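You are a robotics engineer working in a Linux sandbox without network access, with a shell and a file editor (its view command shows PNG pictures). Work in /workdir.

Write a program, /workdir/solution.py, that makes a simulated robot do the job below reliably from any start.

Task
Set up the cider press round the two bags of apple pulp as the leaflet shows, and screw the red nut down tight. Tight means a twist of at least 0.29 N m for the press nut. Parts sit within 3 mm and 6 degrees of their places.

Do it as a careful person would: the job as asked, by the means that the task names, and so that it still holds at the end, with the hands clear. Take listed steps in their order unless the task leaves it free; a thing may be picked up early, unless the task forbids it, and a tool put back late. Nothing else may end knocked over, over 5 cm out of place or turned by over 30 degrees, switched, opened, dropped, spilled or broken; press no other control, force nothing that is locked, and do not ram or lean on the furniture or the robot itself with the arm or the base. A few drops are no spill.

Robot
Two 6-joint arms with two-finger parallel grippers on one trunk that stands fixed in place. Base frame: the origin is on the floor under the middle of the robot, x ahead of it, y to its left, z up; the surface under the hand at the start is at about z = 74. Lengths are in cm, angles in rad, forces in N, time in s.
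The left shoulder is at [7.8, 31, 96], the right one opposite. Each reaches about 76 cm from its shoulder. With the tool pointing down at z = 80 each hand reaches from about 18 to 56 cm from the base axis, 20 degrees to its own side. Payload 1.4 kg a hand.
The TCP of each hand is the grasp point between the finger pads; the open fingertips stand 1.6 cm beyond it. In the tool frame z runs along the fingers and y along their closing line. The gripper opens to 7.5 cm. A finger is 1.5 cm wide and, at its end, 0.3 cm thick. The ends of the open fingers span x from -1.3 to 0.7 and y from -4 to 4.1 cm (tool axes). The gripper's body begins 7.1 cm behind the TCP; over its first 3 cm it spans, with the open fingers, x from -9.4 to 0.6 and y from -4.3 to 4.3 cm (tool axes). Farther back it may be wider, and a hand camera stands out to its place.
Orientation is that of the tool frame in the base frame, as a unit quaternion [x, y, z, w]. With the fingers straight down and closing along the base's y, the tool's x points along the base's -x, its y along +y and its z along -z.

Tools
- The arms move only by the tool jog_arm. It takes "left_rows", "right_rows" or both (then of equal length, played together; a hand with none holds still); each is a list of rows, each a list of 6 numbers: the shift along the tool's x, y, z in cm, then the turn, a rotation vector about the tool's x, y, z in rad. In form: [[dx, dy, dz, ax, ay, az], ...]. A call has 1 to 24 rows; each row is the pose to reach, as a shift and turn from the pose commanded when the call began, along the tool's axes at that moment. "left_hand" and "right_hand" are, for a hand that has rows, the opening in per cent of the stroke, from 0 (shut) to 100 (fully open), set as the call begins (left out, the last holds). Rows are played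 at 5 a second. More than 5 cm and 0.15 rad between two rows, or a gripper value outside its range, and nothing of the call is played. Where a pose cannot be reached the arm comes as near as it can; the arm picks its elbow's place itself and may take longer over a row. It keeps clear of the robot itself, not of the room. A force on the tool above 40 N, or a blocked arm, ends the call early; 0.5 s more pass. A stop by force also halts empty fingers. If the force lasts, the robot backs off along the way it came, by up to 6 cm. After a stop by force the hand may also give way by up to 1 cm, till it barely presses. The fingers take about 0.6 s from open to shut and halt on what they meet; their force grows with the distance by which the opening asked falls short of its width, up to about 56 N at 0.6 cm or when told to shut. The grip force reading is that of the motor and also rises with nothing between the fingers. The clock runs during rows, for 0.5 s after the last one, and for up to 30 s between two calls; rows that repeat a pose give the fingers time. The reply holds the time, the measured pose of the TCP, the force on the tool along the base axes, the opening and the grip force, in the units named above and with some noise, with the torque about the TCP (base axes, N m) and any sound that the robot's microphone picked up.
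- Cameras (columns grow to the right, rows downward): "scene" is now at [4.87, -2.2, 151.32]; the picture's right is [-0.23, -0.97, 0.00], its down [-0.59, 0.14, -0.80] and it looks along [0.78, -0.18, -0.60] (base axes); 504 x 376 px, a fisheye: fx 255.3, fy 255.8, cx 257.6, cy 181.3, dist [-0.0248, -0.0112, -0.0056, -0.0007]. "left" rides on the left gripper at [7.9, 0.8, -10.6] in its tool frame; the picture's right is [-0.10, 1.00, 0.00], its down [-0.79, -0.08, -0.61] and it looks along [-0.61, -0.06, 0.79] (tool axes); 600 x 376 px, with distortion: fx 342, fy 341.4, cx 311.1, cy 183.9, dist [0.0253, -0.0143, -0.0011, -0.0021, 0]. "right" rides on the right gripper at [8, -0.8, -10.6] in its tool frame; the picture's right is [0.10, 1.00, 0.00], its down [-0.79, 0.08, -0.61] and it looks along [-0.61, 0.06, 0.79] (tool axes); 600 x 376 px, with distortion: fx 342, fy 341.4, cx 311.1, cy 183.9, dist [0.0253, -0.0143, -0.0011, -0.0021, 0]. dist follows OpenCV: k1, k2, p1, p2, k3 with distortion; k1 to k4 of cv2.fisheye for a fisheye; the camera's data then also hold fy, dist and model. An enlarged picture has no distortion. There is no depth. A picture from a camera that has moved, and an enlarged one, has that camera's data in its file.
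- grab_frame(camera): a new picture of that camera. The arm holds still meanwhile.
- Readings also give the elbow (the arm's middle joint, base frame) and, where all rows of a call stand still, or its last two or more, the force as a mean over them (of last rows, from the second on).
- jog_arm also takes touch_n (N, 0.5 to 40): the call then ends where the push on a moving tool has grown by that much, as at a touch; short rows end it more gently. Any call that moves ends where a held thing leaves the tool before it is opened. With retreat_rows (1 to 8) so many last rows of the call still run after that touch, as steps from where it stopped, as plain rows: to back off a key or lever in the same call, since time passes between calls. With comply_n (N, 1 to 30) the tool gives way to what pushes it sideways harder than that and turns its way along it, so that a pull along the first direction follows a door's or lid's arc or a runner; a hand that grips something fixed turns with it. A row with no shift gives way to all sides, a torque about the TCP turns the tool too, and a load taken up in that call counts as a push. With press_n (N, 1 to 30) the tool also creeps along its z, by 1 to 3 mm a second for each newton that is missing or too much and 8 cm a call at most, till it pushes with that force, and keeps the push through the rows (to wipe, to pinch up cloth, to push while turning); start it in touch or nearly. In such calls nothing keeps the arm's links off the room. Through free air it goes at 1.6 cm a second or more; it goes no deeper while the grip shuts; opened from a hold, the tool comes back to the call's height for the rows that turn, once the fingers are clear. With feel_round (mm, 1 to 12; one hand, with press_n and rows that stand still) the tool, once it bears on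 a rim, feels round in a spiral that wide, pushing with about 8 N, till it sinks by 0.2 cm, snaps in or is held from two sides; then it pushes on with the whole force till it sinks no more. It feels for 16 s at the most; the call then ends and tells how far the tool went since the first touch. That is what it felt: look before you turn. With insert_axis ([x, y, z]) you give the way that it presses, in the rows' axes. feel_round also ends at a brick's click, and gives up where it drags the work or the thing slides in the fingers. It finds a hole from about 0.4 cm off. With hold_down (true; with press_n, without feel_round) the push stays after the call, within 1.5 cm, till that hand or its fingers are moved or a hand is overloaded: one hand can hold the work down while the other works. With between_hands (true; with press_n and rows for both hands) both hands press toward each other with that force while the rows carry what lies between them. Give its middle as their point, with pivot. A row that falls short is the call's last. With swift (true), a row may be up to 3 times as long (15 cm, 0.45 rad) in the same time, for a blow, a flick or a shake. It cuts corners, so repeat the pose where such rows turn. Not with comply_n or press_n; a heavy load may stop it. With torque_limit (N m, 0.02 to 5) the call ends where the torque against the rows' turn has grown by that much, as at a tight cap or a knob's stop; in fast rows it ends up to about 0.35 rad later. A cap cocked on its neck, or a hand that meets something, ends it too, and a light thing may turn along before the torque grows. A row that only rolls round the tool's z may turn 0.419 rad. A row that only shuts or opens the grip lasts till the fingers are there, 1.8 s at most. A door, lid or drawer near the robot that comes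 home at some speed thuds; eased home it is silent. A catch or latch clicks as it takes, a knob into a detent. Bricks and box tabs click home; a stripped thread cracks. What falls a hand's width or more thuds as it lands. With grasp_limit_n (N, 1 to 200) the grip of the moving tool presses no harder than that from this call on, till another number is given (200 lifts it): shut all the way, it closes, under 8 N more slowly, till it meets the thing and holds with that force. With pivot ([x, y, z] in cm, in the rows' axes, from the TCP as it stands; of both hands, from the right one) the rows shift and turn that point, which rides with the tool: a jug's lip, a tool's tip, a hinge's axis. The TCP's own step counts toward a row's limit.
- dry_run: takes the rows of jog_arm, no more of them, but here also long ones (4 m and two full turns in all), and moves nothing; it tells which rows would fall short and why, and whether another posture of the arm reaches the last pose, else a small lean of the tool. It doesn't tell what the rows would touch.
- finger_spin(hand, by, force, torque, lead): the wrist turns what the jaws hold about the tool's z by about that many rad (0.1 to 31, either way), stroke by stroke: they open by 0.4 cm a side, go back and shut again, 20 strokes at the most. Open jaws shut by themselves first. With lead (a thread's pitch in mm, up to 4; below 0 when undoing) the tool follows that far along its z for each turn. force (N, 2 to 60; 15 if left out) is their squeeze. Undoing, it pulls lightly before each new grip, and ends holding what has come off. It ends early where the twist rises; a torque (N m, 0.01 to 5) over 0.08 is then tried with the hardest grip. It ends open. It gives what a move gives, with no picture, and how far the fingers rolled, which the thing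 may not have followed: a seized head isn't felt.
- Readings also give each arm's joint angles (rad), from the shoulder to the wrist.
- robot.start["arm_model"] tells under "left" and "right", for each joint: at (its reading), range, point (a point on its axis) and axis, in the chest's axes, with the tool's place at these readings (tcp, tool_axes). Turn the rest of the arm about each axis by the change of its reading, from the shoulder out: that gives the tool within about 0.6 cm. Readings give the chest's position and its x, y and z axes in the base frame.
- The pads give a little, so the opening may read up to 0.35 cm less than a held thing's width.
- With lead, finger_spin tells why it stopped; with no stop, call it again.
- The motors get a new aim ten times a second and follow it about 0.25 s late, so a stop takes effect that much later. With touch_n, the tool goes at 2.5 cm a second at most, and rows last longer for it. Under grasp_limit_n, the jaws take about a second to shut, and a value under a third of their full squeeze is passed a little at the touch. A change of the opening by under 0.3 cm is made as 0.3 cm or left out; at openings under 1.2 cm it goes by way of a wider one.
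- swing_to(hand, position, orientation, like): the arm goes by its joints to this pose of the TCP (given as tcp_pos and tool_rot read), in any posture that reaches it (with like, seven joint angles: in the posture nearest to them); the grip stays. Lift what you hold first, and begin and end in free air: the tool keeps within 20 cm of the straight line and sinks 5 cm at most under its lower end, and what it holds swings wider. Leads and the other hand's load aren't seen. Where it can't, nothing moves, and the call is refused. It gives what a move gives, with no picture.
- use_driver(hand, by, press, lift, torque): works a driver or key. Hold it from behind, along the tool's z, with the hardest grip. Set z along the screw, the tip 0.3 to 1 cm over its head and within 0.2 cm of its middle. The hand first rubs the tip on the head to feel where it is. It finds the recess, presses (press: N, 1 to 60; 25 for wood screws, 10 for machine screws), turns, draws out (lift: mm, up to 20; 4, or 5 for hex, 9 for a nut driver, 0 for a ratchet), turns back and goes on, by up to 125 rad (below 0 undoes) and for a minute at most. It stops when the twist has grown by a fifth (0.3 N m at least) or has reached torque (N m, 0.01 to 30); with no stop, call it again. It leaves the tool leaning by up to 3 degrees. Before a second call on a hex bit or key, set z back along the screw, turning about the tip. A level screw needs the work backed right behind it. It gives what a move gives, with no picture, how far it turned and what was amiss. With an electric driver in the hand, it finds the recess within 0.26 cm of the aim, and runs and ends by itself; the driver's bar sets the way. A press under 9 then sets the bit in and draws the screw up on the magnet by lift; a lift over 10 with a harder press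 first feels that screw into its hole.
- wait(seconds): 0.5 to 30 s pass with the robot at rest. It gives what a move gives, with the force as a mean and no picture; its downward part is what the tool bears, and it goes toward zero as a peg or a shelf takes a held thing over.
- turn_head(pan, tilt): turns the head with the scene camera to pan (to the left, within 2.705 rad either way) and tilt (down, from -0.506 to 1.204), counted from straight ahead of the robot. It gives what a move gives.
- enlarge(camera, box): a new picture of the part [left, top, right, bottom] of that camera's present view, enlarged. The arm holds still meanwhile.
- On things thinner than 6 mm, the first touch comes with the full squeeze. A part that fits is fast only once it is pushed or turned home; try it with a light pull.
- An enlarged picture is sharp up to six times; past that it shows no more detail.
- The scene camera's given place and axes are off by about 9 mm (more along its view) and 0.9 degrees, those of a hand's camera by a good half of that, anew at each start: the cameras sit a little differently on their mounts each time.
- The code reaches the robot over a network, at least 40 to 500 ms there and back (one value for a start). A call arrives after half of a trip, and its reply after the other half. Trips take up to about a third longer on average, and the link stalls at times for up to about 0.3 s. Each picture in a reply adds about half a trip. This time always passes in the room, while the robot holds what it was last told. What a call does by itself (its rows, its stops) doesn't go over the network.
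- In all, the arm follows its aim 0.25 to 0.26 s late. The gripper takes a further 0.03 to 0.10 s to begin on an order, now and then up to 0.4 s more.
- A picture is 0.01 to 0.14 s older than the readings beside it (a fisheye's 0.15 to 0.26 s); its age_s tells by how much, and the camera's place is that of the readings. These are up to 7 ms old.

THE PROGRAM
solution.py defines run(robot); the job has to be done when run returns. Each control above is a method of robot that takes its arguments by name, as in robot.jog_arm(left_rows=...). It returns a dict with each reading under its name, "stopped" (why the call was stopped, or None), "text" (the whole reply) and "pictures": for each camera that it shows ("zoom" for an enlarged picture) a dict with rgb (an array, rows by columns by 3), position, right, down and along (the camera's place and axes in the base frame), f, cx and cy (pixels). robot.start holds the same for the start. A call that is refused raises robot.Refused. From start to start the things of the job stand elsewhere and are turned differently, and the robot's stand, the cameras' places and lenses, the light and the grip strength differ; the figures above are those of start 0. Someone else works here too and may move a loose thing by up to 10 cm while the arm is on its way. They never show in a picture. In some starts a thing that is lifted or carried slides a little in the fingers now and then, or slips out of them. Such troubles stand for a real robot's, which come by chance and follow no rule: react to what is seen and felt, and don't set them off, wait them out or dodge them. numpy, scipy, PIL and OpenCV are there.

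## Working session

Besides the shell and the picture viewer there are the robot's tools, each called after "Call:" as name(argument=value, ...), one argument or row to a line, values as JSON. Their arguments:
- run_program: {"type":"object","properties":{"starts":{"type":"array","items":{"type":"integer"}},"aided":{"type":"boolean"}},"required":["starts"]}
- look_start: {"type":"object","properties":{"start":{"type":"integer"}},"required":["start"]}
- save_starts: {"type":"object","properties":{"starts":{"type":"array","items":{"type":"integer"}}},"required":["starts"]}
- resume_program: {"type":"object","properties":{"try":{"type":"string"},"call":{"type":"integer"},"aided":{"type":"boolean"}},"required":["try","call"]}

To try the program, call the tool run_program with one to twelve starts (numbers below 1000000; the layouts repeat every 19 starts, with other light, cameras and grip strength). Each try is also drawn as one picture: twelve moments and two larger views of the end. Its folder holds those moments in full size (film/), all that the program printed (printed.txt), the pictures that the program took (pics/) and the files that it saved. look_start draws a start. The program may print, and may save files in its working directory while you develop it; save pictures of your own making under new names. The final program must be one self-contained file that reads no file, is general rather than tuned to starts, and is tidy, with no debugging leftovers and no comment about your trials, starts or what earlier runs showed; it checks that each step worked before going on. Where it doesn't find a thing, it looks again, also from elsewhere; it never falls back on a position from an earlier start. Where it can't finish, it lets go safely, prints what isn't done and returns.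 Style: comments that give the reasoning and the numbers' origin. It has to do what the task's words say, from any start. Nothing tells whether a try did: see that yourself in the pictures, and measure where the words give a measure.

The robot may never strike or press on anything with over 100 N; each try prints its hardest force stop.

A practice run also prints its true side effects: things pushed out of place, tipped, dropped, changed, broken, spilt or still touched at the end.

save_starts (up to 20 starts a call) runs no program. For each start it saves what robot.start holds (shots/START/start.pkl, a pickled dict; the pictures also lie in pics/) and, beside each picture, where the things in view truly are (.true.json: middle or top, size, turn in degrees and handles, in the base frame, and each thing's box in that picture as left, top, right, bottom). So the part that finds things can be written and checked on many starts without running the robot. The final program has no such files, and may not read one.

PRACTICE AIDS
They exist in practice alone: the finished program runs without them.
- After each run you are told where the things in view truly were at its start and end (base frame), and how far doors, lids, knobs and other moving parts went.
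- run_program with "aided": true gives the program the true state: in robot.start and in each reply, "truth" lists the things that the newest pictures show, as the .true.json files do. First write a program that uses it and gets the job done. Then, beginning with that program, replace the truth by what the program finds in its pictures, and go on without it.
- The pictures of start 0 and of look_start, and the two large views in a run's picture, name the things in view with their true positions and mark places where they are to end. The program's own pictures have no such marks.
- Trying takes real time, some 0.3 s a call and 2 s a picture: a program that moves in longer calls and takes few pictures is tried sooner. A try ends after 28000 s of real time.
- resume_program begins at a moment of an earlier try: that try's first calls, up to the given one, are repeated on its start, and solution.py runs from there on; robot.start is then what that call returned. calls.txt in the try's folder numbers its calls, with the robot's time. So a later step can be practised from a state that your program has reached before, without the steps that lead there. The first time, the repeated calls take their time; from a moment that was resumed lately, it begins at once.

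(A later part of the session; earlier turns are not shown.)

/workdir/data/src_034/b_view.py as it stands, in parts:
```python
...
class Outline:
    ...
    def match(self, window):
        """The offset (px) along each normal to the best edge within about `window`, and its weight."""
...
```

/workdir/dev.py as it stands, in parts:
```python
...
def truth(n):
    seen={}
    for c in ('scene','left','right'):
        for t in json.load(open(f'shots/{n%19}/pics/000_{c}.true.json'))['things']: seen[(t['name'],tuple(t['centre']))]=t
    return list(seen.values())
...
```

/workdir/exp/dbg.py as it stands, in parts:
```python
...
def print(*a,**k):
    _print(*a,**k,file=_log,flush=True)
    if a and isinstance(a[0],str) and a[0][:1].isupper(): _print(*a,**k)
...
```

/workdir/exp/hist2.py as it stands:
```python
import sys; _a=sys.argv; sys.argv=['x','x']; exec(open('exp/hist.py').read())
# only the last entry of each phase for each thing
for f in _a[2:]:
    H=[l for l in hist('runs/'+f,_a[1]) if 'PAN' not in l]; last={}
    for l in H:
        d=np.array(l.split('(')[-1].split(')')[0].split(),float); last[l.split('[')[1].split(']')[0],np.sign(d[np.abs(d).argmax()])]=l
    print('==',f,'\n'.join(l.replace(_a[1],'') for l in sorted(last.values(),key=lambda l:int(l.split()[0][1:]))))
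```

```bash
cd /workdir; python3 exp/hist2.py "pulp bag" 034_start102 034_start113 034_start110;  python3 exp/hist2.py "half board" 034_start113; for s in 102 113 110 100 96 97 99; do echo "-- $s"; grep "review\|placed bag\|placed half\|placed block" runs/034_start$s/log.txt | sed 's/array//g; s/placed//; s/ cm//; s/ deg//' | tr -s ' ' | tr '\n' ';'; echo; done
```

```text
== 034_start102 c93 [bag]  (0.02 3.50) z80.6 yaw1 tilt0
c263 [bag]  (-0.12 -3.40) z80.6 yaw181 tilt0
c771 [stave]  (-0.11 -3.10) z80.5 yaw179 tilt0
c888 [half board]  (0.02 3.50) z80.5 yaw1 tilt0
c1526 [en ()]  (0.02 3.50) z80.5 yaw1 tilt0
== 034_start113 c230 [bag]  (-0.28 3.41) z80.6 yaw1 tilt0
c366 [bag]  (-0.02 -3.30) z80.6 yaw179 tilt0
c952 [half board]  (-0.28 3.41) z80.5 yaw1 tilt0
c1059 [half board]  (-0.02 -3.30) z80.5 yaw179 tilt0
c1710 [en ()]  (-0.28 3.41) z80.6 yaw1 tilt0
== 034_start110 c261 [bag]  (0.14 -3.40) z80.6 yaw-179 tilt0
c359 [bag]  (-0.03 3.31) z80.6 yaw0 tilt0
c910 [stave]  (-0.12 3.20) z80.5 yaw-2 tilt0
c1242 [half board]  (0.14 -3.40) z80.5 yaw-179 tilt0
c2028 [en ()]  (0.20 -3.40) z80.5 yaw-178 tilt0
== 034_start113 c955 []  (0.02 3.40) z85.5 yaw1 tilt0
c1024 []  (0.12 -5.11) z89.8 yaw180 tilt1
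c1077 [block]  (0.07 -3.60) z85.5 yaw182 tilt0
c1219 [block]  (0.22 3.39) z85.5 yaw0 tilt0
-- 102
 bag 0.11 0.7; bag 0.06 1.0; bag 0.18 1.4; bag 0.25 0.8; bag 0.06 1.2; review bag [([0.07, 0.09, 0.01]), ([-0.02, 0.04, -0.06])]; review hoop [([-0.03, -0.05, 0.03])]; half board 0.03 0.6; half board 0.18 0.3; half board 0.09 0.7; review half board [([-0.02, 0.01, 0.02]), ([ 0.09, 0.01, -0.02])]; block 0.08 0.9; block 0.28 0.7; block 0.04 1.0; review block [([-0.06, -0.01, 0.02]), ([ 0.02, -0.04, 0.03])];
-- 113
 bag 0.12 2.1; bag 0.34 0.4; bag 0.27 2.8; bag 0.27 0.6; bag 0.19 0.6; bag 0.11 1.3; bag 0.29 1.3; bag 0.09 1.1; review bag [([-0.2 , -0. , -0.02]), ([ 0.09, -0.05, -0.04])]; review hoop [([ 0.09, -0.17, 0.01])]; half board 0.11 0.6; half board 0.28 0.2; half board 0.05 1.4; review half board [([-0.01, -0.09, -0.02]), ([0.04, 0.05, 0.01])]; block 0.28 0.5; block 0.12 1.3; block 0.27 1.7; block 0.12 0.8; review block [([-0.05, -0.04, 0.03]), ([0.04, 0.1 , 0.02])];
-- 110
 bag 0.05 0.8; bag 0.14 0.3; bag 0.18 0.5; bag 0.30 1.4; bag 0.10 1.8; bag 0.28 1.1; bag 0.06 1.1; review bag [([-0.03, -0.04, -0.03]), ([-0.1 , 0.01, -0.05])]; review hoop [([0.02, 0.06, 0.06])]; half board 0.05 0.6; half board 0.04 0.3; half board 0.07 0.8; review half board [([-0.04, 0.06, 0.02]), ([-0.04, -0.06, 0.04])]; block 0.09 0.5; block 0.25 0.6; block 0.49 0.6; block 0.18 0.5; review block [([ 0.08, -0.02, 0.05]), ([ 0.18, -0.06, 0.06])];
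-- 100
 bag 0.15 1.3; bag 0.24 1.6; bag 0.17 1.2; bag 0.10 0.4; review bag [([ 0.17, 0.1 , -0.06]), ([ 0.02, 0.15, -0.03])]; review hoop [([-0. , -0.03, 0. ])]; half board 0.12 0.8; half board 0.02 0.2; review half board [([-0.02, -0.01, 0.03]), ([-0.11, 0.04, 0.01])]; block 0.09 0.6; block 0.09 0.4; review block [([-0.02, -0.07, 0.02]), ([ 0.02, -0.08, 0.06])];
-- 96
 bag 0.23 2.1; bag 0.17 0.3; bag 0.06 0.5; bag 0.16 1.1; bag 0.21 1.0; bag 0.06 0.8; review bag [([ 0.06, -0.03, -0.09]), ([ 0.02, -0.06, -0.06])]; review hoop [([ 0.03, -0.01, -0. ])]; half board 0.19 0.6; half board 0.04 0.7; half board 0.37 0.4; half board 0.07 0.5; review half board [([ 0.01, -0.14, 0.02]), ([-0.07, -0.05, 0. ])]; block 0.08 0.9; block 0.13 0.7; review block [([-0.09, 0. , 0.01]), ([0.13, 0.01, 0.03])];
-- 97
 bag 0.08 0.3; bag 0.05 0.2; bag 0.35 0.9; bag 0.22 1.7; bag 0.19 1.4; bag 0.15 0.9; review bag [([ 0.09, -0.04, -0.05]), ([ 0.07, 0.16, -0.05])]; review hoop [([0.02, 0.03, 0.01])]; half board 0.12 0.5; half board 0.14 0.8; review half board [([-0.01, -0.12, 0.02]), ([0.05, 0.1 , 0.03])]; block 0.09 0.7; block 0.07 0.7; review block [([0.08, 0.01, 0.06]), ([-0.02, -0.1 , 0.09])];
-- 99
 bag 0.17 0.8; bag 0.24 0.5; bag 0.33 1.2; bag 0.12 0.3; bag 0.06 0.5; bag 0.03 1.0; review bag [([-0.07, -0.01, -0.04]), ([ 0. , -0.03, -0.06])]; review hoop [([ 0.14, -0.1 , 0.01])]; half board 0.20 0.7; half board 0.10 0.8; half board 0.11 0.4; half board 0.06 0.8; review half board [([ 0.05, -0.08, 0.02]), ([-0.06, 0.03, 0.01])]; block 0.24 3.9; block 0.02 0.8; block 0.03 0.2; review block [([-0.02, -0. , 0.02]), ([-0.02, 0.05, 0.07])];
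```

```bash
cd /workdir; python3 exp/hist.py "pulp bag" 034_start102 | grep "stave" | cut -c1-70 | tail -12; python3 exp/hist.py "pulp bag" 034_start110 | grep "stave" | cut -c1-70 | tail -12; python3 exp/hist.py "half board" 034_start113 | grep "\[block" | cut -c1-70; grep -n "state" runs/034_start102/log.txt | cut -c1-40 | head -16 | tr '\n' ' '; sed -n '/^def bag/,/^$/p;/^BAG/,/^$/p;/^STAVE/,/^$/p' src/c_parts.py | head -50
```

```text
c762 [stave] pulp bag (-0.12 -3.40) z80.5 yaw181 tilt0
c763 [stave] pulp bag (-0.12 -3.40) z80.6 yaw181 tilt0
c764 [stave] pulp bag (-0.12 -3.40) z80.5 yaw181 tilt0
c770 [stave] pulp bag (-0.12 -3.30) z80.5 yaw181 tilt0
c771 [stave] pulp bag (-0.11 -3.10) z80.5 yaw179 tilt0
c859 [stave] pulp bag (-0.03 3.31) z80.6 yaw-1 tilt0
c860 [stave] pulp bag (-0.03 3.31) z80.5 yaw-1 tilt0
c896 [stave] pulp bag (-0.03 3.31) z80.6 yaw-1 tilt0
c897 [stave] pulp bag (-0.03 3.31) z80.5 yaw-1 tilt0
c907 [stave] pulp bag (-0.03 3.31) z80.6 yaw-1 tilt0
c908 [stave] pulp bag (-0.02 3.21) z80.6 yaw-1 tilt0
c909 [stave] pulp bag (-0.12 3.20) z80.6 yaw-2 tilt0
c910 [stave] pulp bag (-0.12 3.20) z80.5 yaw-2 tilt0
c1077 [block] half board (0.07 -3.60) z85.5 yaw182 tilt0
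c1219 [block] half board (0.22 3.39) z85.5 yaw0 tilt0
1:== state 0 prepare () real 0 cpu 2 12:== state 37 fill bag real 273 cpu 56 32:== state 97 fill bag real 382 cpu 65 89:== state 270 fill stave real 769 cpu  112:== state 316 fill stave real 862 cpu 136:== state 359 fill stave real 945 cpu 159:== state 414 fill stave real 1057 cp 181:== state 460 fill stave real 1137 cp 206:== state 522 fill stave real 1253 cp 231:== state 577 fill stave real 1372 cp 255:== state 623 fill stave real 1465 cp 278:== state 677 fill stave real 1583 cp 303:== state 730 fill stave real 1698 cp 326:== state 784 fill hoop real 1827 cpu 344:== state 839 fill half board real 19 367:== state 895 fill half board real 20 def bag_shape():
    """A round cushion, cut flat 1 cm from its axis and domed above and below."""
    rings = []
    for z, r, chord in ((0, 4.2, 2.2), (0.45, 5.62, 1.12), (1.45, 5.82, 1.0),
                        (5.0, 5.85, 0.98), (6.2, 5.7, 1.13), (6.5, 4.2, 2.2)):
        a = np.linspace(np.arcsin(chord / r), np.pi - np.arcsin(chord / r), 13)
        rings.append(np.c_[0.985 * r * np.cos(a), r * np.sin(a) - 3.4, np.full(13, z - 3.25)])
    return Shape(0.4).loft(rings).hull(rings).finish(7.5)

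BAG = Kind("bag", 2, bag_shape(), "cloth", [(UPRIGHT, 3.25, 360), (ON_FRONT, 2.4, 180)],
           [np.eye(4), turned(0, 180, 0)], uneven=0.1,
           grips=[grip for x, width in ((0, 4.85), (1.2, 4.8), (2.2, 4.6), (3.0, 4.3), (3.6, 3.95))
                  for grip in pinches(width, EY, [(side * x, width / 2 - 2.4, z, 0.5 * x + 0.4 * z)
                                                  for side in {1, -1 if x else 1} for z in (0.9, 1.6)],
                                      [np.eye(4), turned(0, 180, 0)])])
STAVE = Kind("stave", 10, box_shape((3.45, 1.2, 9.0), 0.15), "oak",
STAVE = Kind("stave", 10, box_shape((3.45, 1.2, 9.0), 0.15), "oak",
             [(UPRIGHT, 4.5, 180), (ON_FRONT, 0.6, 180), (ON_SIDE, 1.725, 180)], BOX_TURNS,
             [(UPRIGHT, 4.5, 180), (ON_FRONT, 0.6, 180), (ON_SIDE, 1.725, 180)], BOX_TURNS,
             pinches(1.2, EY, [(0, 0, 3.2, 0), (-0.8, 0, 3.6, 0.5), (0.8, 0, 3.6, 0.5)], BOX_TURNS[:2])
             pinches(1.2, EY, [(0, 0, 3.2, 0), (-0.8, 0, 3.6, 0.5), (0.8, 0, 3.6, 0.5)], BOX_TURNS[:2])
             + pinches(3.45, EX, [(0, 0, 3.4, 1.0), (0, 0, 3.9, 1.5), (0, 0.35, 2.8, 2), (0, -0.35, 2.8, 2),
             + pinches(3.45, EX, [(0, 0, 3.4, 1.0), (0, 0, 3.9, 1.5), (0, 0.35, 2.8, 2), (0, -0.35, 2.8, 2),
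                                  (0, 0.55, 4.0, 2.5), (0, -0.55, 4.0, 2.5)], BOX_TURNS[:2])
                                  (0, 0.55, 4.0, 2.5), (0, -0.55, 4.0, 2.5)], BOX_TURNS[:2])
             # At the end of its reach, a hand lies nearly level and gets only the stave's tip.
             # At the end of its reach, a hand lies nearly level and gets only the stave's tip.
             + pinches(3.45, EX, [(0, y, 4.2, 3) for y in (-0.6, 0, 0.6)], BOX_TURNS[:2], NEARLY_LEVEL)
             + pinches(3.45, EX, [(0, y, 4.2, 3) for y in (-0.6, 0, 0.6)], BOX_TURNS[:2], NEARLY_LEVEL)
             + pinches(1.2, EY, [(x, 0, 4.2, 3) for x in (-1.3, 1.3)], BOX_TURNS[:2], NEARLY_LEVEL),
             + pinches(1.2, EY, [(x, 0, 4.2, 3) for x in (-1.3, 1.3)], BOX_TURNS[:2], NEARLY_LEVEL),
             sunk=TRAY + 1.4)
             sunk=TRAY + 1.4)
HOOP = Kind("hoop", 1, hoop_shape(), "grey", [(UPRIGHT, 0.9, 1)], ring(20),
HOOP = Kind("hoop", 1, hoop_shape(), "grey", [(UPRIGHT, 0.9, 1)], ring(20),
            pinches(1.56, EY, [(0, 7.67, 0.9, 0)], ring(20)), hollow=True)
            pinches(1.56, EY, [(0, 7.67, 0.9, 0)], ring(20)), hollow=True)
BOARD = Kind("half board", 2, board_shape(), "pale", [(UPRIGHT, 0.75, 360)],
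BOARD = Kind("half board", 2, board_shape(), "pale", [(UPRIGHT, 0.75, 360)],
             grips=pinches(1.62, EX, [(0, 0, 1.85, 0), (0, -0.9, 1.85, 0.4), (0, 0.9, 1.85, 0.6),
             grips=pinches(1.62, EX, [(0, 0, 1.85, 0), (0, -0.9, 1.85, 0.4), (0, 0.9, 1.85, 0.6),
                                      (0, 0, 2.2, 1.0), (0, -0.8, 2.2, 1.2)])
                                      (0, 0, 2.2, 1.0), (0, -0.8, 2.2, 1.2)])
             + pinches(3.42, EY, [(0, 0, 1.85, 0.8)]))
             + pinches(3.42, EY, [(0, 0, 1.85, 0.8)]))
BLOCK = Kind("block", 2, box_shape((2.4, 8.57, 3.0), 0.08), "oak",
BLOCK = Kind("block", 2, box_shape((2.4, 8.57, 3.0), 0.08), "oak",
             [(UPRIGHT, 1.5, 180), (ON_SIDE, 1.2, 180)], BOX_TURNS,
             [(UPRIGHT, 1.5, 180), (ON_SIDE, 1.2, 180)], BOX_TURNS,
             pinches(2.4, EX, [(0, y, z, 0.2 * y + z - 0.4) for y in (0, 2, 3.3) for z in (0.4, 1.1, 1.45)], BOX_TURNS)
```

```bash
cd /workdir; sed -n 303,326p runs/034_start102/log.txt | cut -c1-190; python3 - <<'EOF'
import json,numpy as np
for l in open('runs/034_start102/truth.txt'):
    c,T=json.loads(l)
    if 757<=c<=776:
        s=[t for t in T if 'stave' in t['name'] and t['centre'][2]>81.85]
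        print(c,[(t['centre'],t['yaw'],t['tilt']) for t in s])
EOF
sed -n '760,776p' runs/034_start102/calls.txt | cut -c1-100 | head -20
```

```text
== state 730 fill stave real 1698 cpu 199
plan stave right 6.1 6.1 False [64.73 -2.22 78.46] -> [ 37.61 -14.35  81.8 ] True
  L79 c740 t1226 r 0.96 0.96 hand [-0.01 -0.    0.    0.    0.01 -0.  ] stave [ 0.02  0.07  0.01 -0.02  0.   -0.22] [0.14 0.23 0.12]
  L80 c743 t1231 r 0.84 0.84 hand [ 0.06  0.14  0.01 -0.08  0.01  0.05] stave [-0.19 -0.1   0.03  0.03  0.07 -0.03] [0.1  0.18 0.09]
   gripped 3.41 of 3.45 lean 48 [-0.07  0.   -0.04  0.    0.14  0.  ]
  L81 c757 t1254 r 0.94 0.88 hand [ 0.03  0.03 -0.05  0.09  0.07  0.11] stave [-0.05  0.07 -0.05  0.43  0.45  0.03] [0.01 0.12 0.03]
  L82 c761 t1260 r 0.95 0.91 hand [ 0.06  0.11 -0.05 -0.05 -0.05 -0.03] stave [-0.01  0.16 -0.02  1.29  0.06 -0.03] [0.01 0.07 0.03]
     1.73 1.80 lag 0.07 [ 0.   -0.02] [-0.8 -0.5  0.9] 
     1.48 1.69 lag 0.22 [-0.19 -0.07] [ 0.1 -0.6 -0.3] 
     1.23 1.61 lag 0.38 [-0.24 -0.08] [-0.6 -0.1  2.3] 
     0.98 1.57 lag 0.60 [-0.33 -0.05] [-1.9 -0.6  3.2] 
     0.98 1.64 lag 0.66 [-0.45 -0.24] [3.5 1.9 1. ] w
     0.98 0.80 lag -0.17 [0.38 0.06] [ 0.7  0.7 -0.9] w
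     0.48 0.61 lag 0.13 [0.36 0.03] [ 0.8 -0.6  0.6] 
     0.23 0.30 lag 0.07 [0.34 0.11] [0.  0.8 0.9] 
     -0.02 0.09 lag 0.11 [0.36 0.03] [0.6 0.4 1.1] 
     -0.27 0.03 lag 0.30 [0.3  0.02] [-1.5 -0.7  3.7] 
     -0.52 0.01 lag 0.53 [0.25 0.03] [-2.8 -1.2  5. ] 
     -0.77 -0.04 lag 0.73 [0.04 0.03] [-2.9  0.1  5.8] 
   lower -> -0.04 (end -0.10 entry 1.57) [ 0.04  0.03  0.04 -0.16  1.03  0.17] [-2.9  0.1  5.8]
  L83 c784 t1294 r 0.77 0.85 hand [-0.   -0.04  0.02  0.07 -0.01  0.1 ] stave [ 0.02 -0.13 -0.08 -0.24 -0.48 -1.97] [0.04 0.09 0.05]
   rests [ 0.02 -0.13 -0.08 -0.24 -0.48 -1.96]
  placed stave 0.13 cm 2.0 deg
== state 784 fill hoop real 1827 cpu 209
757 [([37.0, -14.9, 84.9], -89.0, 1)]
758 [([38.8, -14.7, 83.7], -88.0, 1)]
759 [([39.0, -14.6, 83.7], -88.0, 1)]
760 [([39.0, -14.6, 83.7], -88.0, 1)]
761 [([39.0, -14.6, 83.7], -88.0, 1)]
762 [([39.4, -14.7, 83.4], -88.0, 2)]
763 [([39.4, -14.7, 83.9], -88.0, 3)]
764 [([39.2, -14.9, 83.9], -88.0, 2)]
765 [([39.2, -14.9, 83.7], -88.0, 2)]
766 [([39.3, -14.9, 83.7], -88.0, 2)]
767 [([39.3, -14.9, 83.6], -88.0, 2)]
768 [([39.4, -14.8, 83.5], -88.0, 2)]
769 [([39.4, -14.8, 83.4], -88.0, 2)]
770 [([39.5, -14.8, 83.4], -88.0, 2)]
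771 [([39.6, -14.6, 83.4], -88.0, 3)]
772 [([38.9, -14.9, 82.6], -88.0, 1)]
773 [([38.8, -14.9, 82.4], -88.0, 1)]
774 [([38.8, -14.9, 82.1], -88.0, 1)]
775 [([38.8, -14.9, 81.9], -88.0, 1)]
776 []
760 1259.9 s grab_frame
761 1260.2 s enlarge
762 1263.5 s jog_arm
763 1264.8 s jog_arm
764 1266.0 s jog_arm
765 1267.1 s jog_arm
766 1268.2 s jog_arm
767 1269.2 s jog_arm
768 1270.3 s jog_arm
769 1271.4 s jog_arm
770 1272.5 s jog_arm
771 1275.6 s jog_arm
772 1279.7 s jog_arm
773 1280.9 s jog_arm
774 1282.0 s jog_arm
775 1283.1 s jog_arm
776 1284.2 s jog_arm
```

View /workdir/runs/034_start102/L082.jpg

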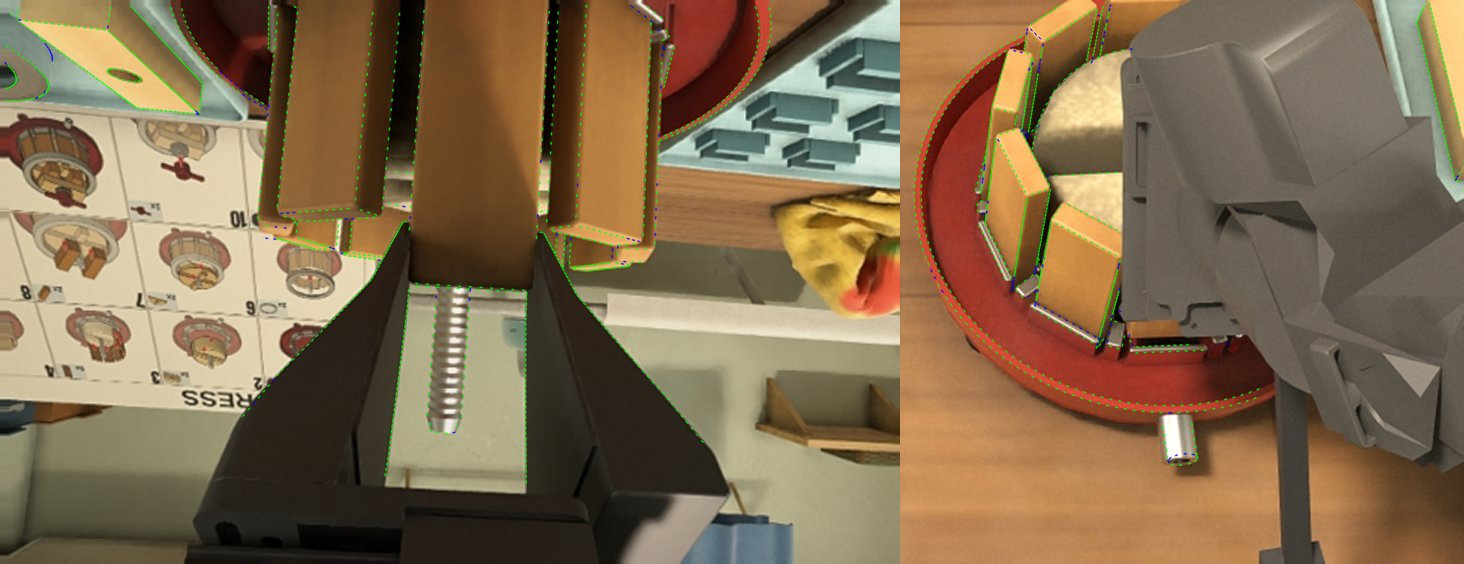

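```bash
cd /workdir; python3 - <<'EOF'
import re,glob,collections
C=collections.Counter()
for f in sorted(glob.glob('runs/034_*/log.txt')+glob.glob('runs/029_*/log.txt')):
    w=0;kind=None
    for l in open(f):
        if l.startswith('plan'): kind=l.split()[1]; w=0
        if 'gripped' in l: g=l.split()[3]; lean=int(l.split()[5])
        if ' lag ' in l and l.rstrip().endswith('w'): w+=1
        if 'lower ->' in l and 'entry -inf' not in l:
            h=float(l.split()[2]); C[kind,g if kind=='stave' else '',w,'in' if h<0.7 else 'FAIL']+=1; w=0
for k in sorted(C): print(k,C[k])
EOF
```

```text
('drilled', '', 0, 'in') 12
('nut', '', 0, 'in') 12
('stave', '1.20', 0, 'in') 97
('stave', '1.20', 1, 'in') 25
('stave', '1.20', 2, 'FAIL') 2
('stave', '1.20', 2, 'in') 11
('stave', '3.15', 1, 'in') 1
('stave', '3.45', 0, 'in') 9
('stave', '3.45', 1, 'in') 4
('stave', '3.45', 2, 'FAIL') 26
('stave', '3.45', 2, 'in') 4
('washer', '', 0, 'in') 12
```

```bash
cd /workdir; cat > exp/wide.py <<'EOF'
import re,glob,json,sys,numpy as np
# every first touch-down of a stave: where its foot truly was, radially and tangentially, against the slot
for f in sys.argv[1:]:
    TR={}
    for l in open('runs/'+f+'/truth.txt'): c,T=json.loads(l); TR[c]=T
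    out=[]; kind=None
    for l in open('runs/'+f+'/log.txt'):
        if l.startswith('plan'): kind=l.split()[1]; arm=l.split()[2]
        if 'gripped' in l: g=l.split()[3]; lean=int(l.split()[5])
        m=re.match(r'  L(\d+) c(\d+)',l)
        if m: L,c=int(m.group(1)),int(m.group(2)); w=0; last=l
        if ' lag ' in l and l.rstrip().endswith('w'): w+=1
        if 'lower ->' in l and 'entry -inf' not in l and kind=='stave' and g!='1.20':
            out.append('L%d %s lean%d w%d h%s'%(L,arm[0],lean,w,l.split()[2]))
    if out: print(f,'; '.join(out))
EOF
python3 exp/wide.py $(ls runs | grep "^029\|^034"); grep -n "Trouble\|^plan stave\|gripped" runs/034_start110/log.txt | sed -n '14,48p' | cut -c1-130
```

```text
029_start6 L58 l lean24 w1 h-0.10; L78 l lean36 w2 h-0.01
029_start76 L106 l lean48 w2 h1.31; L107 l lean48 w2 h1.31; L108 l lean48 w2 h1.29; L109 l lean48 w2 h1.41; L110 l lean48 w2 h1.22; L111 l lean48 w2 h1.70; L114 l lean48 w2 h1.26; L115 l lean48 w2 h1.30; L116 l lean48 w2 h1.32; L117 l lean48 w2 h1.38; L118 l lean48 w2 h1.47; L119 l lean48 w2 h1.23
029_start79 L86 l lean24 w0 h-0.09; L91 l lean24 w0 h0.01
029_start86 L97 l lean24 w2 h1.20; L98 l lean24 w2 h-0.04
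029_start87 L43 r lean24 w1 h-0.09; L88 r lean48 w0 h-0.06
029_start89 L46 r lean24 w0 h-0.10; L110 r lean18 w0 h-0.11
029_start91 L95 l lean26 w1 h-0.00
034_start100 L77 l lean36 w0 h-0.06; L82 l lean48 w1 h0.14
034_start102 L57 l lean24 w0 h-0.05; L82 r lean48 w2 h-0.04
034_start110 L94 l lean24 w2 h1.38; L95 l lean24 w2 h1.36; L96 l lean24 w2 h1.32; L97 l lean24 w2 h1.31; L98 l lean24 w2 h1.26; L99 l lean24 w2 h1.26; L102 l lean24 w2 h1.16; L103 l lean24 w2 h1.14; L104 l lean24 w2 h1.06; L105 l lean24 w2 h1.18; L106 l lean24 w2 h0.96; L107 l lean24 w0 h-0.13; L115 r lean16 w1 h0.03
034_start96 L88 l lean24 w2 h1.28; L89 l lean24 w2 h1.32; L90 l lean24 w2 h0.60; L91 l lean24 w0 h0.04
178:   gripped 1.11 of 1.20 lean 36 [-0.14  0.   -0.14  0.    0.03  0.  ]
199:plan stave left 1.2 1.2 False [36.81 20.04 78.86] -> [ 36.74 -11.77  81.8 ] True
202:   gripped 1.11 of 1.20 lean 12 [-0.01  0.    0.    0.    0.07  0.  ]
215:plan stave left 0.9 0.9 False [36.72 14.39 78.86] -> [35.79 -7.47 81.8 ] True
218:   gripped 1.11 of 1.20 lean 12 [ 0.01  0.    0.    0.   -0.01  0.  ]
237:plan stave right 1.4 1.4 False [32.68 17.87 78.86] -> [49.99 -8.78 81.8 ] True
240:   gripped 1.09 of 1.20 lean 24 [-0.04  0.   -0.11  0.    0.21  0.  ]
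259:plan stave left 1.4 1.4 False [41.12 13.65 78.86] -> [49.03 -4.49 81.8 ] True
262:   gripped 1.11 of 1.20 lean 24 [-0.02  0.   -0.06  0.    0.36  0.  ]
282:plan stave left 1.2 1.2 False [50.66 17.59 78.86] -> [45.69 -1.6  81.8 ] True
285:   gripped 1.11 of 1.20 lean 12 [ 0.05  0.    0.    0.   -0.02  0.  ]
301:plan stave left 0.7 0.7 False [53.83 14.13 78.86] -> [41.32 -1.18 81.8 ] True
304:   gripped 1.11 of 1.20 lean 12 [0.02 0.   0.11 0.   0.2  0.  ]
324:plan stave left 5.6 5.6 False [33.95 34.36 76.58] -> [37.56 -3.41 81.8 ] True
327:   gripped 3.39 of 3.45 lean 24 [-0.03  0.   -0.02  0.    0.44  0.  ]
392:Trouble: the stave doesn't go down into its place
395:plan stave left 6.5 6.5 False [21.75 43.96 96.98] -> [37.55 -3.42 81.8 ] True
474:Trouble: the stave didn't stay where it was put
477:plan stave right 22.1 2.1 True [37.44 -2.92 81.18] -> None False
480:   gripped 3.40 of 3.15 lean 16 [0.01 0.   0.03 0.   0.26 0.  ]
482:plan stave right 9.2 9.2 False [37.09 -2.74 83.49] -> [37.56 -3.41 81.8 ] True
505:   gripped 1.40 of 1.56 lean 12 [ 0.01  0.    0.06  0.    0.32 -0.  ]
523:   gripped 1.51 of 1.62 lean 12 [0.09 0.   0.08 0.   0.27 0.  ]
546:   gripped 1.53 of 1.62 lean 0 [-0.01  0.    0.04  0.    0.12  0.  ]
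563:   gripped 1.51 of 1.62 lean 25 [-0.12  0.   -0.09  0.   -0.23  0.  ]
586:   gripped 2.29 of 2.40 lean 12 [-0.02  0.   -0.04  0.   -0.2  -0.  ]
606:   gripped 2.29 of 2.40 lean 0 [ 0.01  0.   -0.06  0.   -0.29  0.  ]
623:   gripped 2.29 of 2.40 lean 1 [ 0.14  0.    0.23  0.   -0.07  0.  ]
631:   gripped 2.29 of 2.40 lean 0 [0.05 0.   0.1  0.   0.26 0.  ]
641:   gripped 3.94 of 4.04 lean 12 [ 0.04  0.   -0.05  0.    0.08  0.  ]
669:   gripped 3.81 of 3.96 lean 12 [ 0.    0.    0.05 -0.    0.01 -0.  ]
695:   gripped 3.21 of 3.32 lean 24 [-0.04  0.    0.09  0.    0.05  0.  ]
713:   gripped 3.31 of 3.32 lean 48 [ 0.04  0.    0.12 -0.   -0.09  0.  ]
721:   gripped 3.31 of 3.32 lean 49 [-0.06 -0.   -0.08 -0.    0.6  -0.  ]
730:   gripped 3.21 of 3.32 lean 36 [-0.09  0.   -0.1   0.   -0.06  0.  ]
```

```bash
cd /workdir && ls && wc -l src/* && ls runs | tail -20
```

```text
build.py
data
dev.py
exp
mont.py
pics
runs
shots
solution.py
src
start0
tab.py
   307 src/a_geom.py
   305 src/b_view.py
   248 src/c_parts.py
   397 src/d_survey.py
   307 src/e_arm.py
   327 src/f_plan.py
   269 src/g_bench.py
   319 src/h_work.py
   156 src/i_job.py
  2635 total
029_start6
029_start76
029_start79
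029_start86
029_start87
029_start89
029_start91
029_start94
030_start18
031_start18
031_start2
032_start13
034_start100
034_start102
034_start108
034_start110
034_start113
034_start96
034_start97
034_start99
```

```bash
cd /workdir && cat src/i_job.py
```

```text
# --------------------------------------------------------------------------
# The job
# --------------------------------------------------------------------------

TRIES = 5       # for each part


class Job:
    """Works through the leaflet. After any trouble it takes stock and goes on from what it then sees."""

    def __init__(self, robot):
        self.bench = Bench(robot)
        self.steps = leaflet_steps(self.bench.pan)
        self.tight, self.draws = False, 0

    def do(self):
        self.persist(self.prepare)
        for step in self.steps:
            for _ in range(4):
                # The far places come first, as the hand has to reach over the near ones.
                for place in sorted(step, key=lambda place: -place.world[0, 3]):
                    self.persist(self.fill, place)
                if step[0].led or self.persist(self.review, step):
                    break
        self.persist(self.tighten)

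    def review(self, step):
        """Whether a step's parts still sit well: one may have nudged another, or slid as the pan was drawn."""
        while self.draw():
            pass
        self.bench.review([place.thing for place in step if place.thing.parent])
        print("  review", step[0].kind.name, [np.round(to_row(inv(place.world) @ place.thing.world)[:3], 2) for place in step])
        return all(place.filled(0.2) for place in step)

    def draw(self):
        """Draws the pan nearer if it stands too far off; tells whether it tried."""
        needed = self.draws < 3 and way_to_draw(self.bench) > 1.5
        if needed:
            self.draws += 1
            draw_pan_near(self.bench)
        return needed

    def persist(self, action, *arguments):
        for tries_left in range(TRIES - 1, -1, -1):
            try:
                if tries_left < TRIES - 1:
                    self.recover()
                return action(*arguments)
            except (Trouble, self.bench.robot.Refused) as trouble:
                print(f"Trouble: {trouble}")
                if not tries_left:
                    raise

    def recover(self):
        bench = self.bench
        for arm in bench.arms:
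            if arm.intent is not None:
                arm.shunned.append(arm.intent)
            arm.intent = None
            if arm.held and arm.width < arm.held.kind.widths.min() - 0.6:
                bench.phantoms.append(arm.held.world)
                bench.forget(arm.held)      # it has slipped out; the survey looks for it
                arm.held = None
            elif arm.held and arm.held.quality <= 0:
                set_down(bench, arm)
        bench.survey()
        if all(arm.calibrated for arm in bench.arms):
            bench.hunt()

    def prepare(self):
        bench = self.bench
        if bench.fence is None:
            bench.survey()
        for arm in bench.arms:
            if not arm.calibrated:
                bench.calibrate(arm)
        bench.hunt()    # a part that isn't known would be run into

    def fill(self, place):
        """Gets a part into a place, by way of a resting place if need be, and puts it right if it sits off."""
        bench = self.bench
        for _ in range(14):
            if place.filled():
                return
            held = [arm.held for arm in bench.arms if arm.held]
            astray = [place.thing] if place.thing and place.thing.parent is bench.pan else []
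            things = held or astray or bench.loose(place.kind)
            if not things:
                raise Trouble(f"a {place.kind.name} is missing")
            cost, thing, grips, goal = plan(bench, place, things)
            # A far pan leaves room before it to pass the bags from hand to hand; all else needs it near.
            if not held and (place.kind is not BAG or cost > AWKWARD) and self.draw():
                continue
            if place.filled(0.3) and (goal is not place or cost > AWKWARD):
                place.leeway = 0.3      # that is within what the task allows, and not worth a risky move
                return
            if not np.isfinite(cost):
                raise Trouble(f"no hand can bring a {place.kind.name} to its place")
            print("plan", place.kind.name, grips.arm.name, "%.1f %.1f" % (cost, grips.cost), grips.askew, thing.world[:3, 3], "->", goal and goal.world[:3, 3], goal is place)
            if thing.quality < SURE and bench.changed:
                bench.survey()      # with fewer things in the way, a doubtful one shows better
                continue
            if not held:
                if not approach(bench, thing, grips):
                    continue
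                nearly = goal is place and not place.led and place.error(thing)[0] < NEARLY - 0.3
                pick(bench, thing, grips, place.drop if nearly else 3.0)
                if grips.askew:
                    check_hold(bench, grips.arm, askew=True)
                    continue
            put(bench, grips.arm, goal)
            print("  placed", place.kind.name, "%.2f cm %.1f deg" % tuple(np.multiply(goal.error(thing), [1, 57.3])))
            place.leeway += 0.02 * bool(astray)     # what won't sit better after a few tries has to do
        raise Trouble(f"the {place.kind.name} doesn't get into its place")

    def tighten(self):
        place = self.steps[-1][0]
        self.fill(place)
        nut = place.thing
        for _ in range(40):
            angle, stopped = turn_nut(self.bench, nut)
            print("stroke %.2f" % angle, stopped, nut.T[:3, 3])
            if stopped and angle < 0.3:
                self.tight = True
                return
        raise Trouble("the nut doesn't get tight")

    def leave(self):
        """Empties the hands and takes them out of the way."""
        for arm in self.bench.arms:
            if arm.held:
                set_down(self.bench, arm)
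        for arm in self.bench.arms:
            self.bench.park(arm)

    def undone(self):
        kinds = [place.kind.name for step in self.steps for place in step if not place.filled()]
        return [f"{kinds.count(name)} x {name} not in place" for name in dict.fromkeys(kinds)] \
            + ["the nut isn't tight"] * (not self.tight)


def run(robot):
    job = Job(robot)
    try:
        job.do()
    except (Trouble, robot.Refused) as trouble:
        print(f"Giving up: {trouble}")
    for _ in range(3):
        try:
            job.leave()
            break
        except (Trouble, robot.Refused) as trouble:
            print(f"Trouble: {trouble}")
    print("Not done: " + "; ".join(job.undone()) if job.undone() else "The press is set up and the nut is tight.")
```

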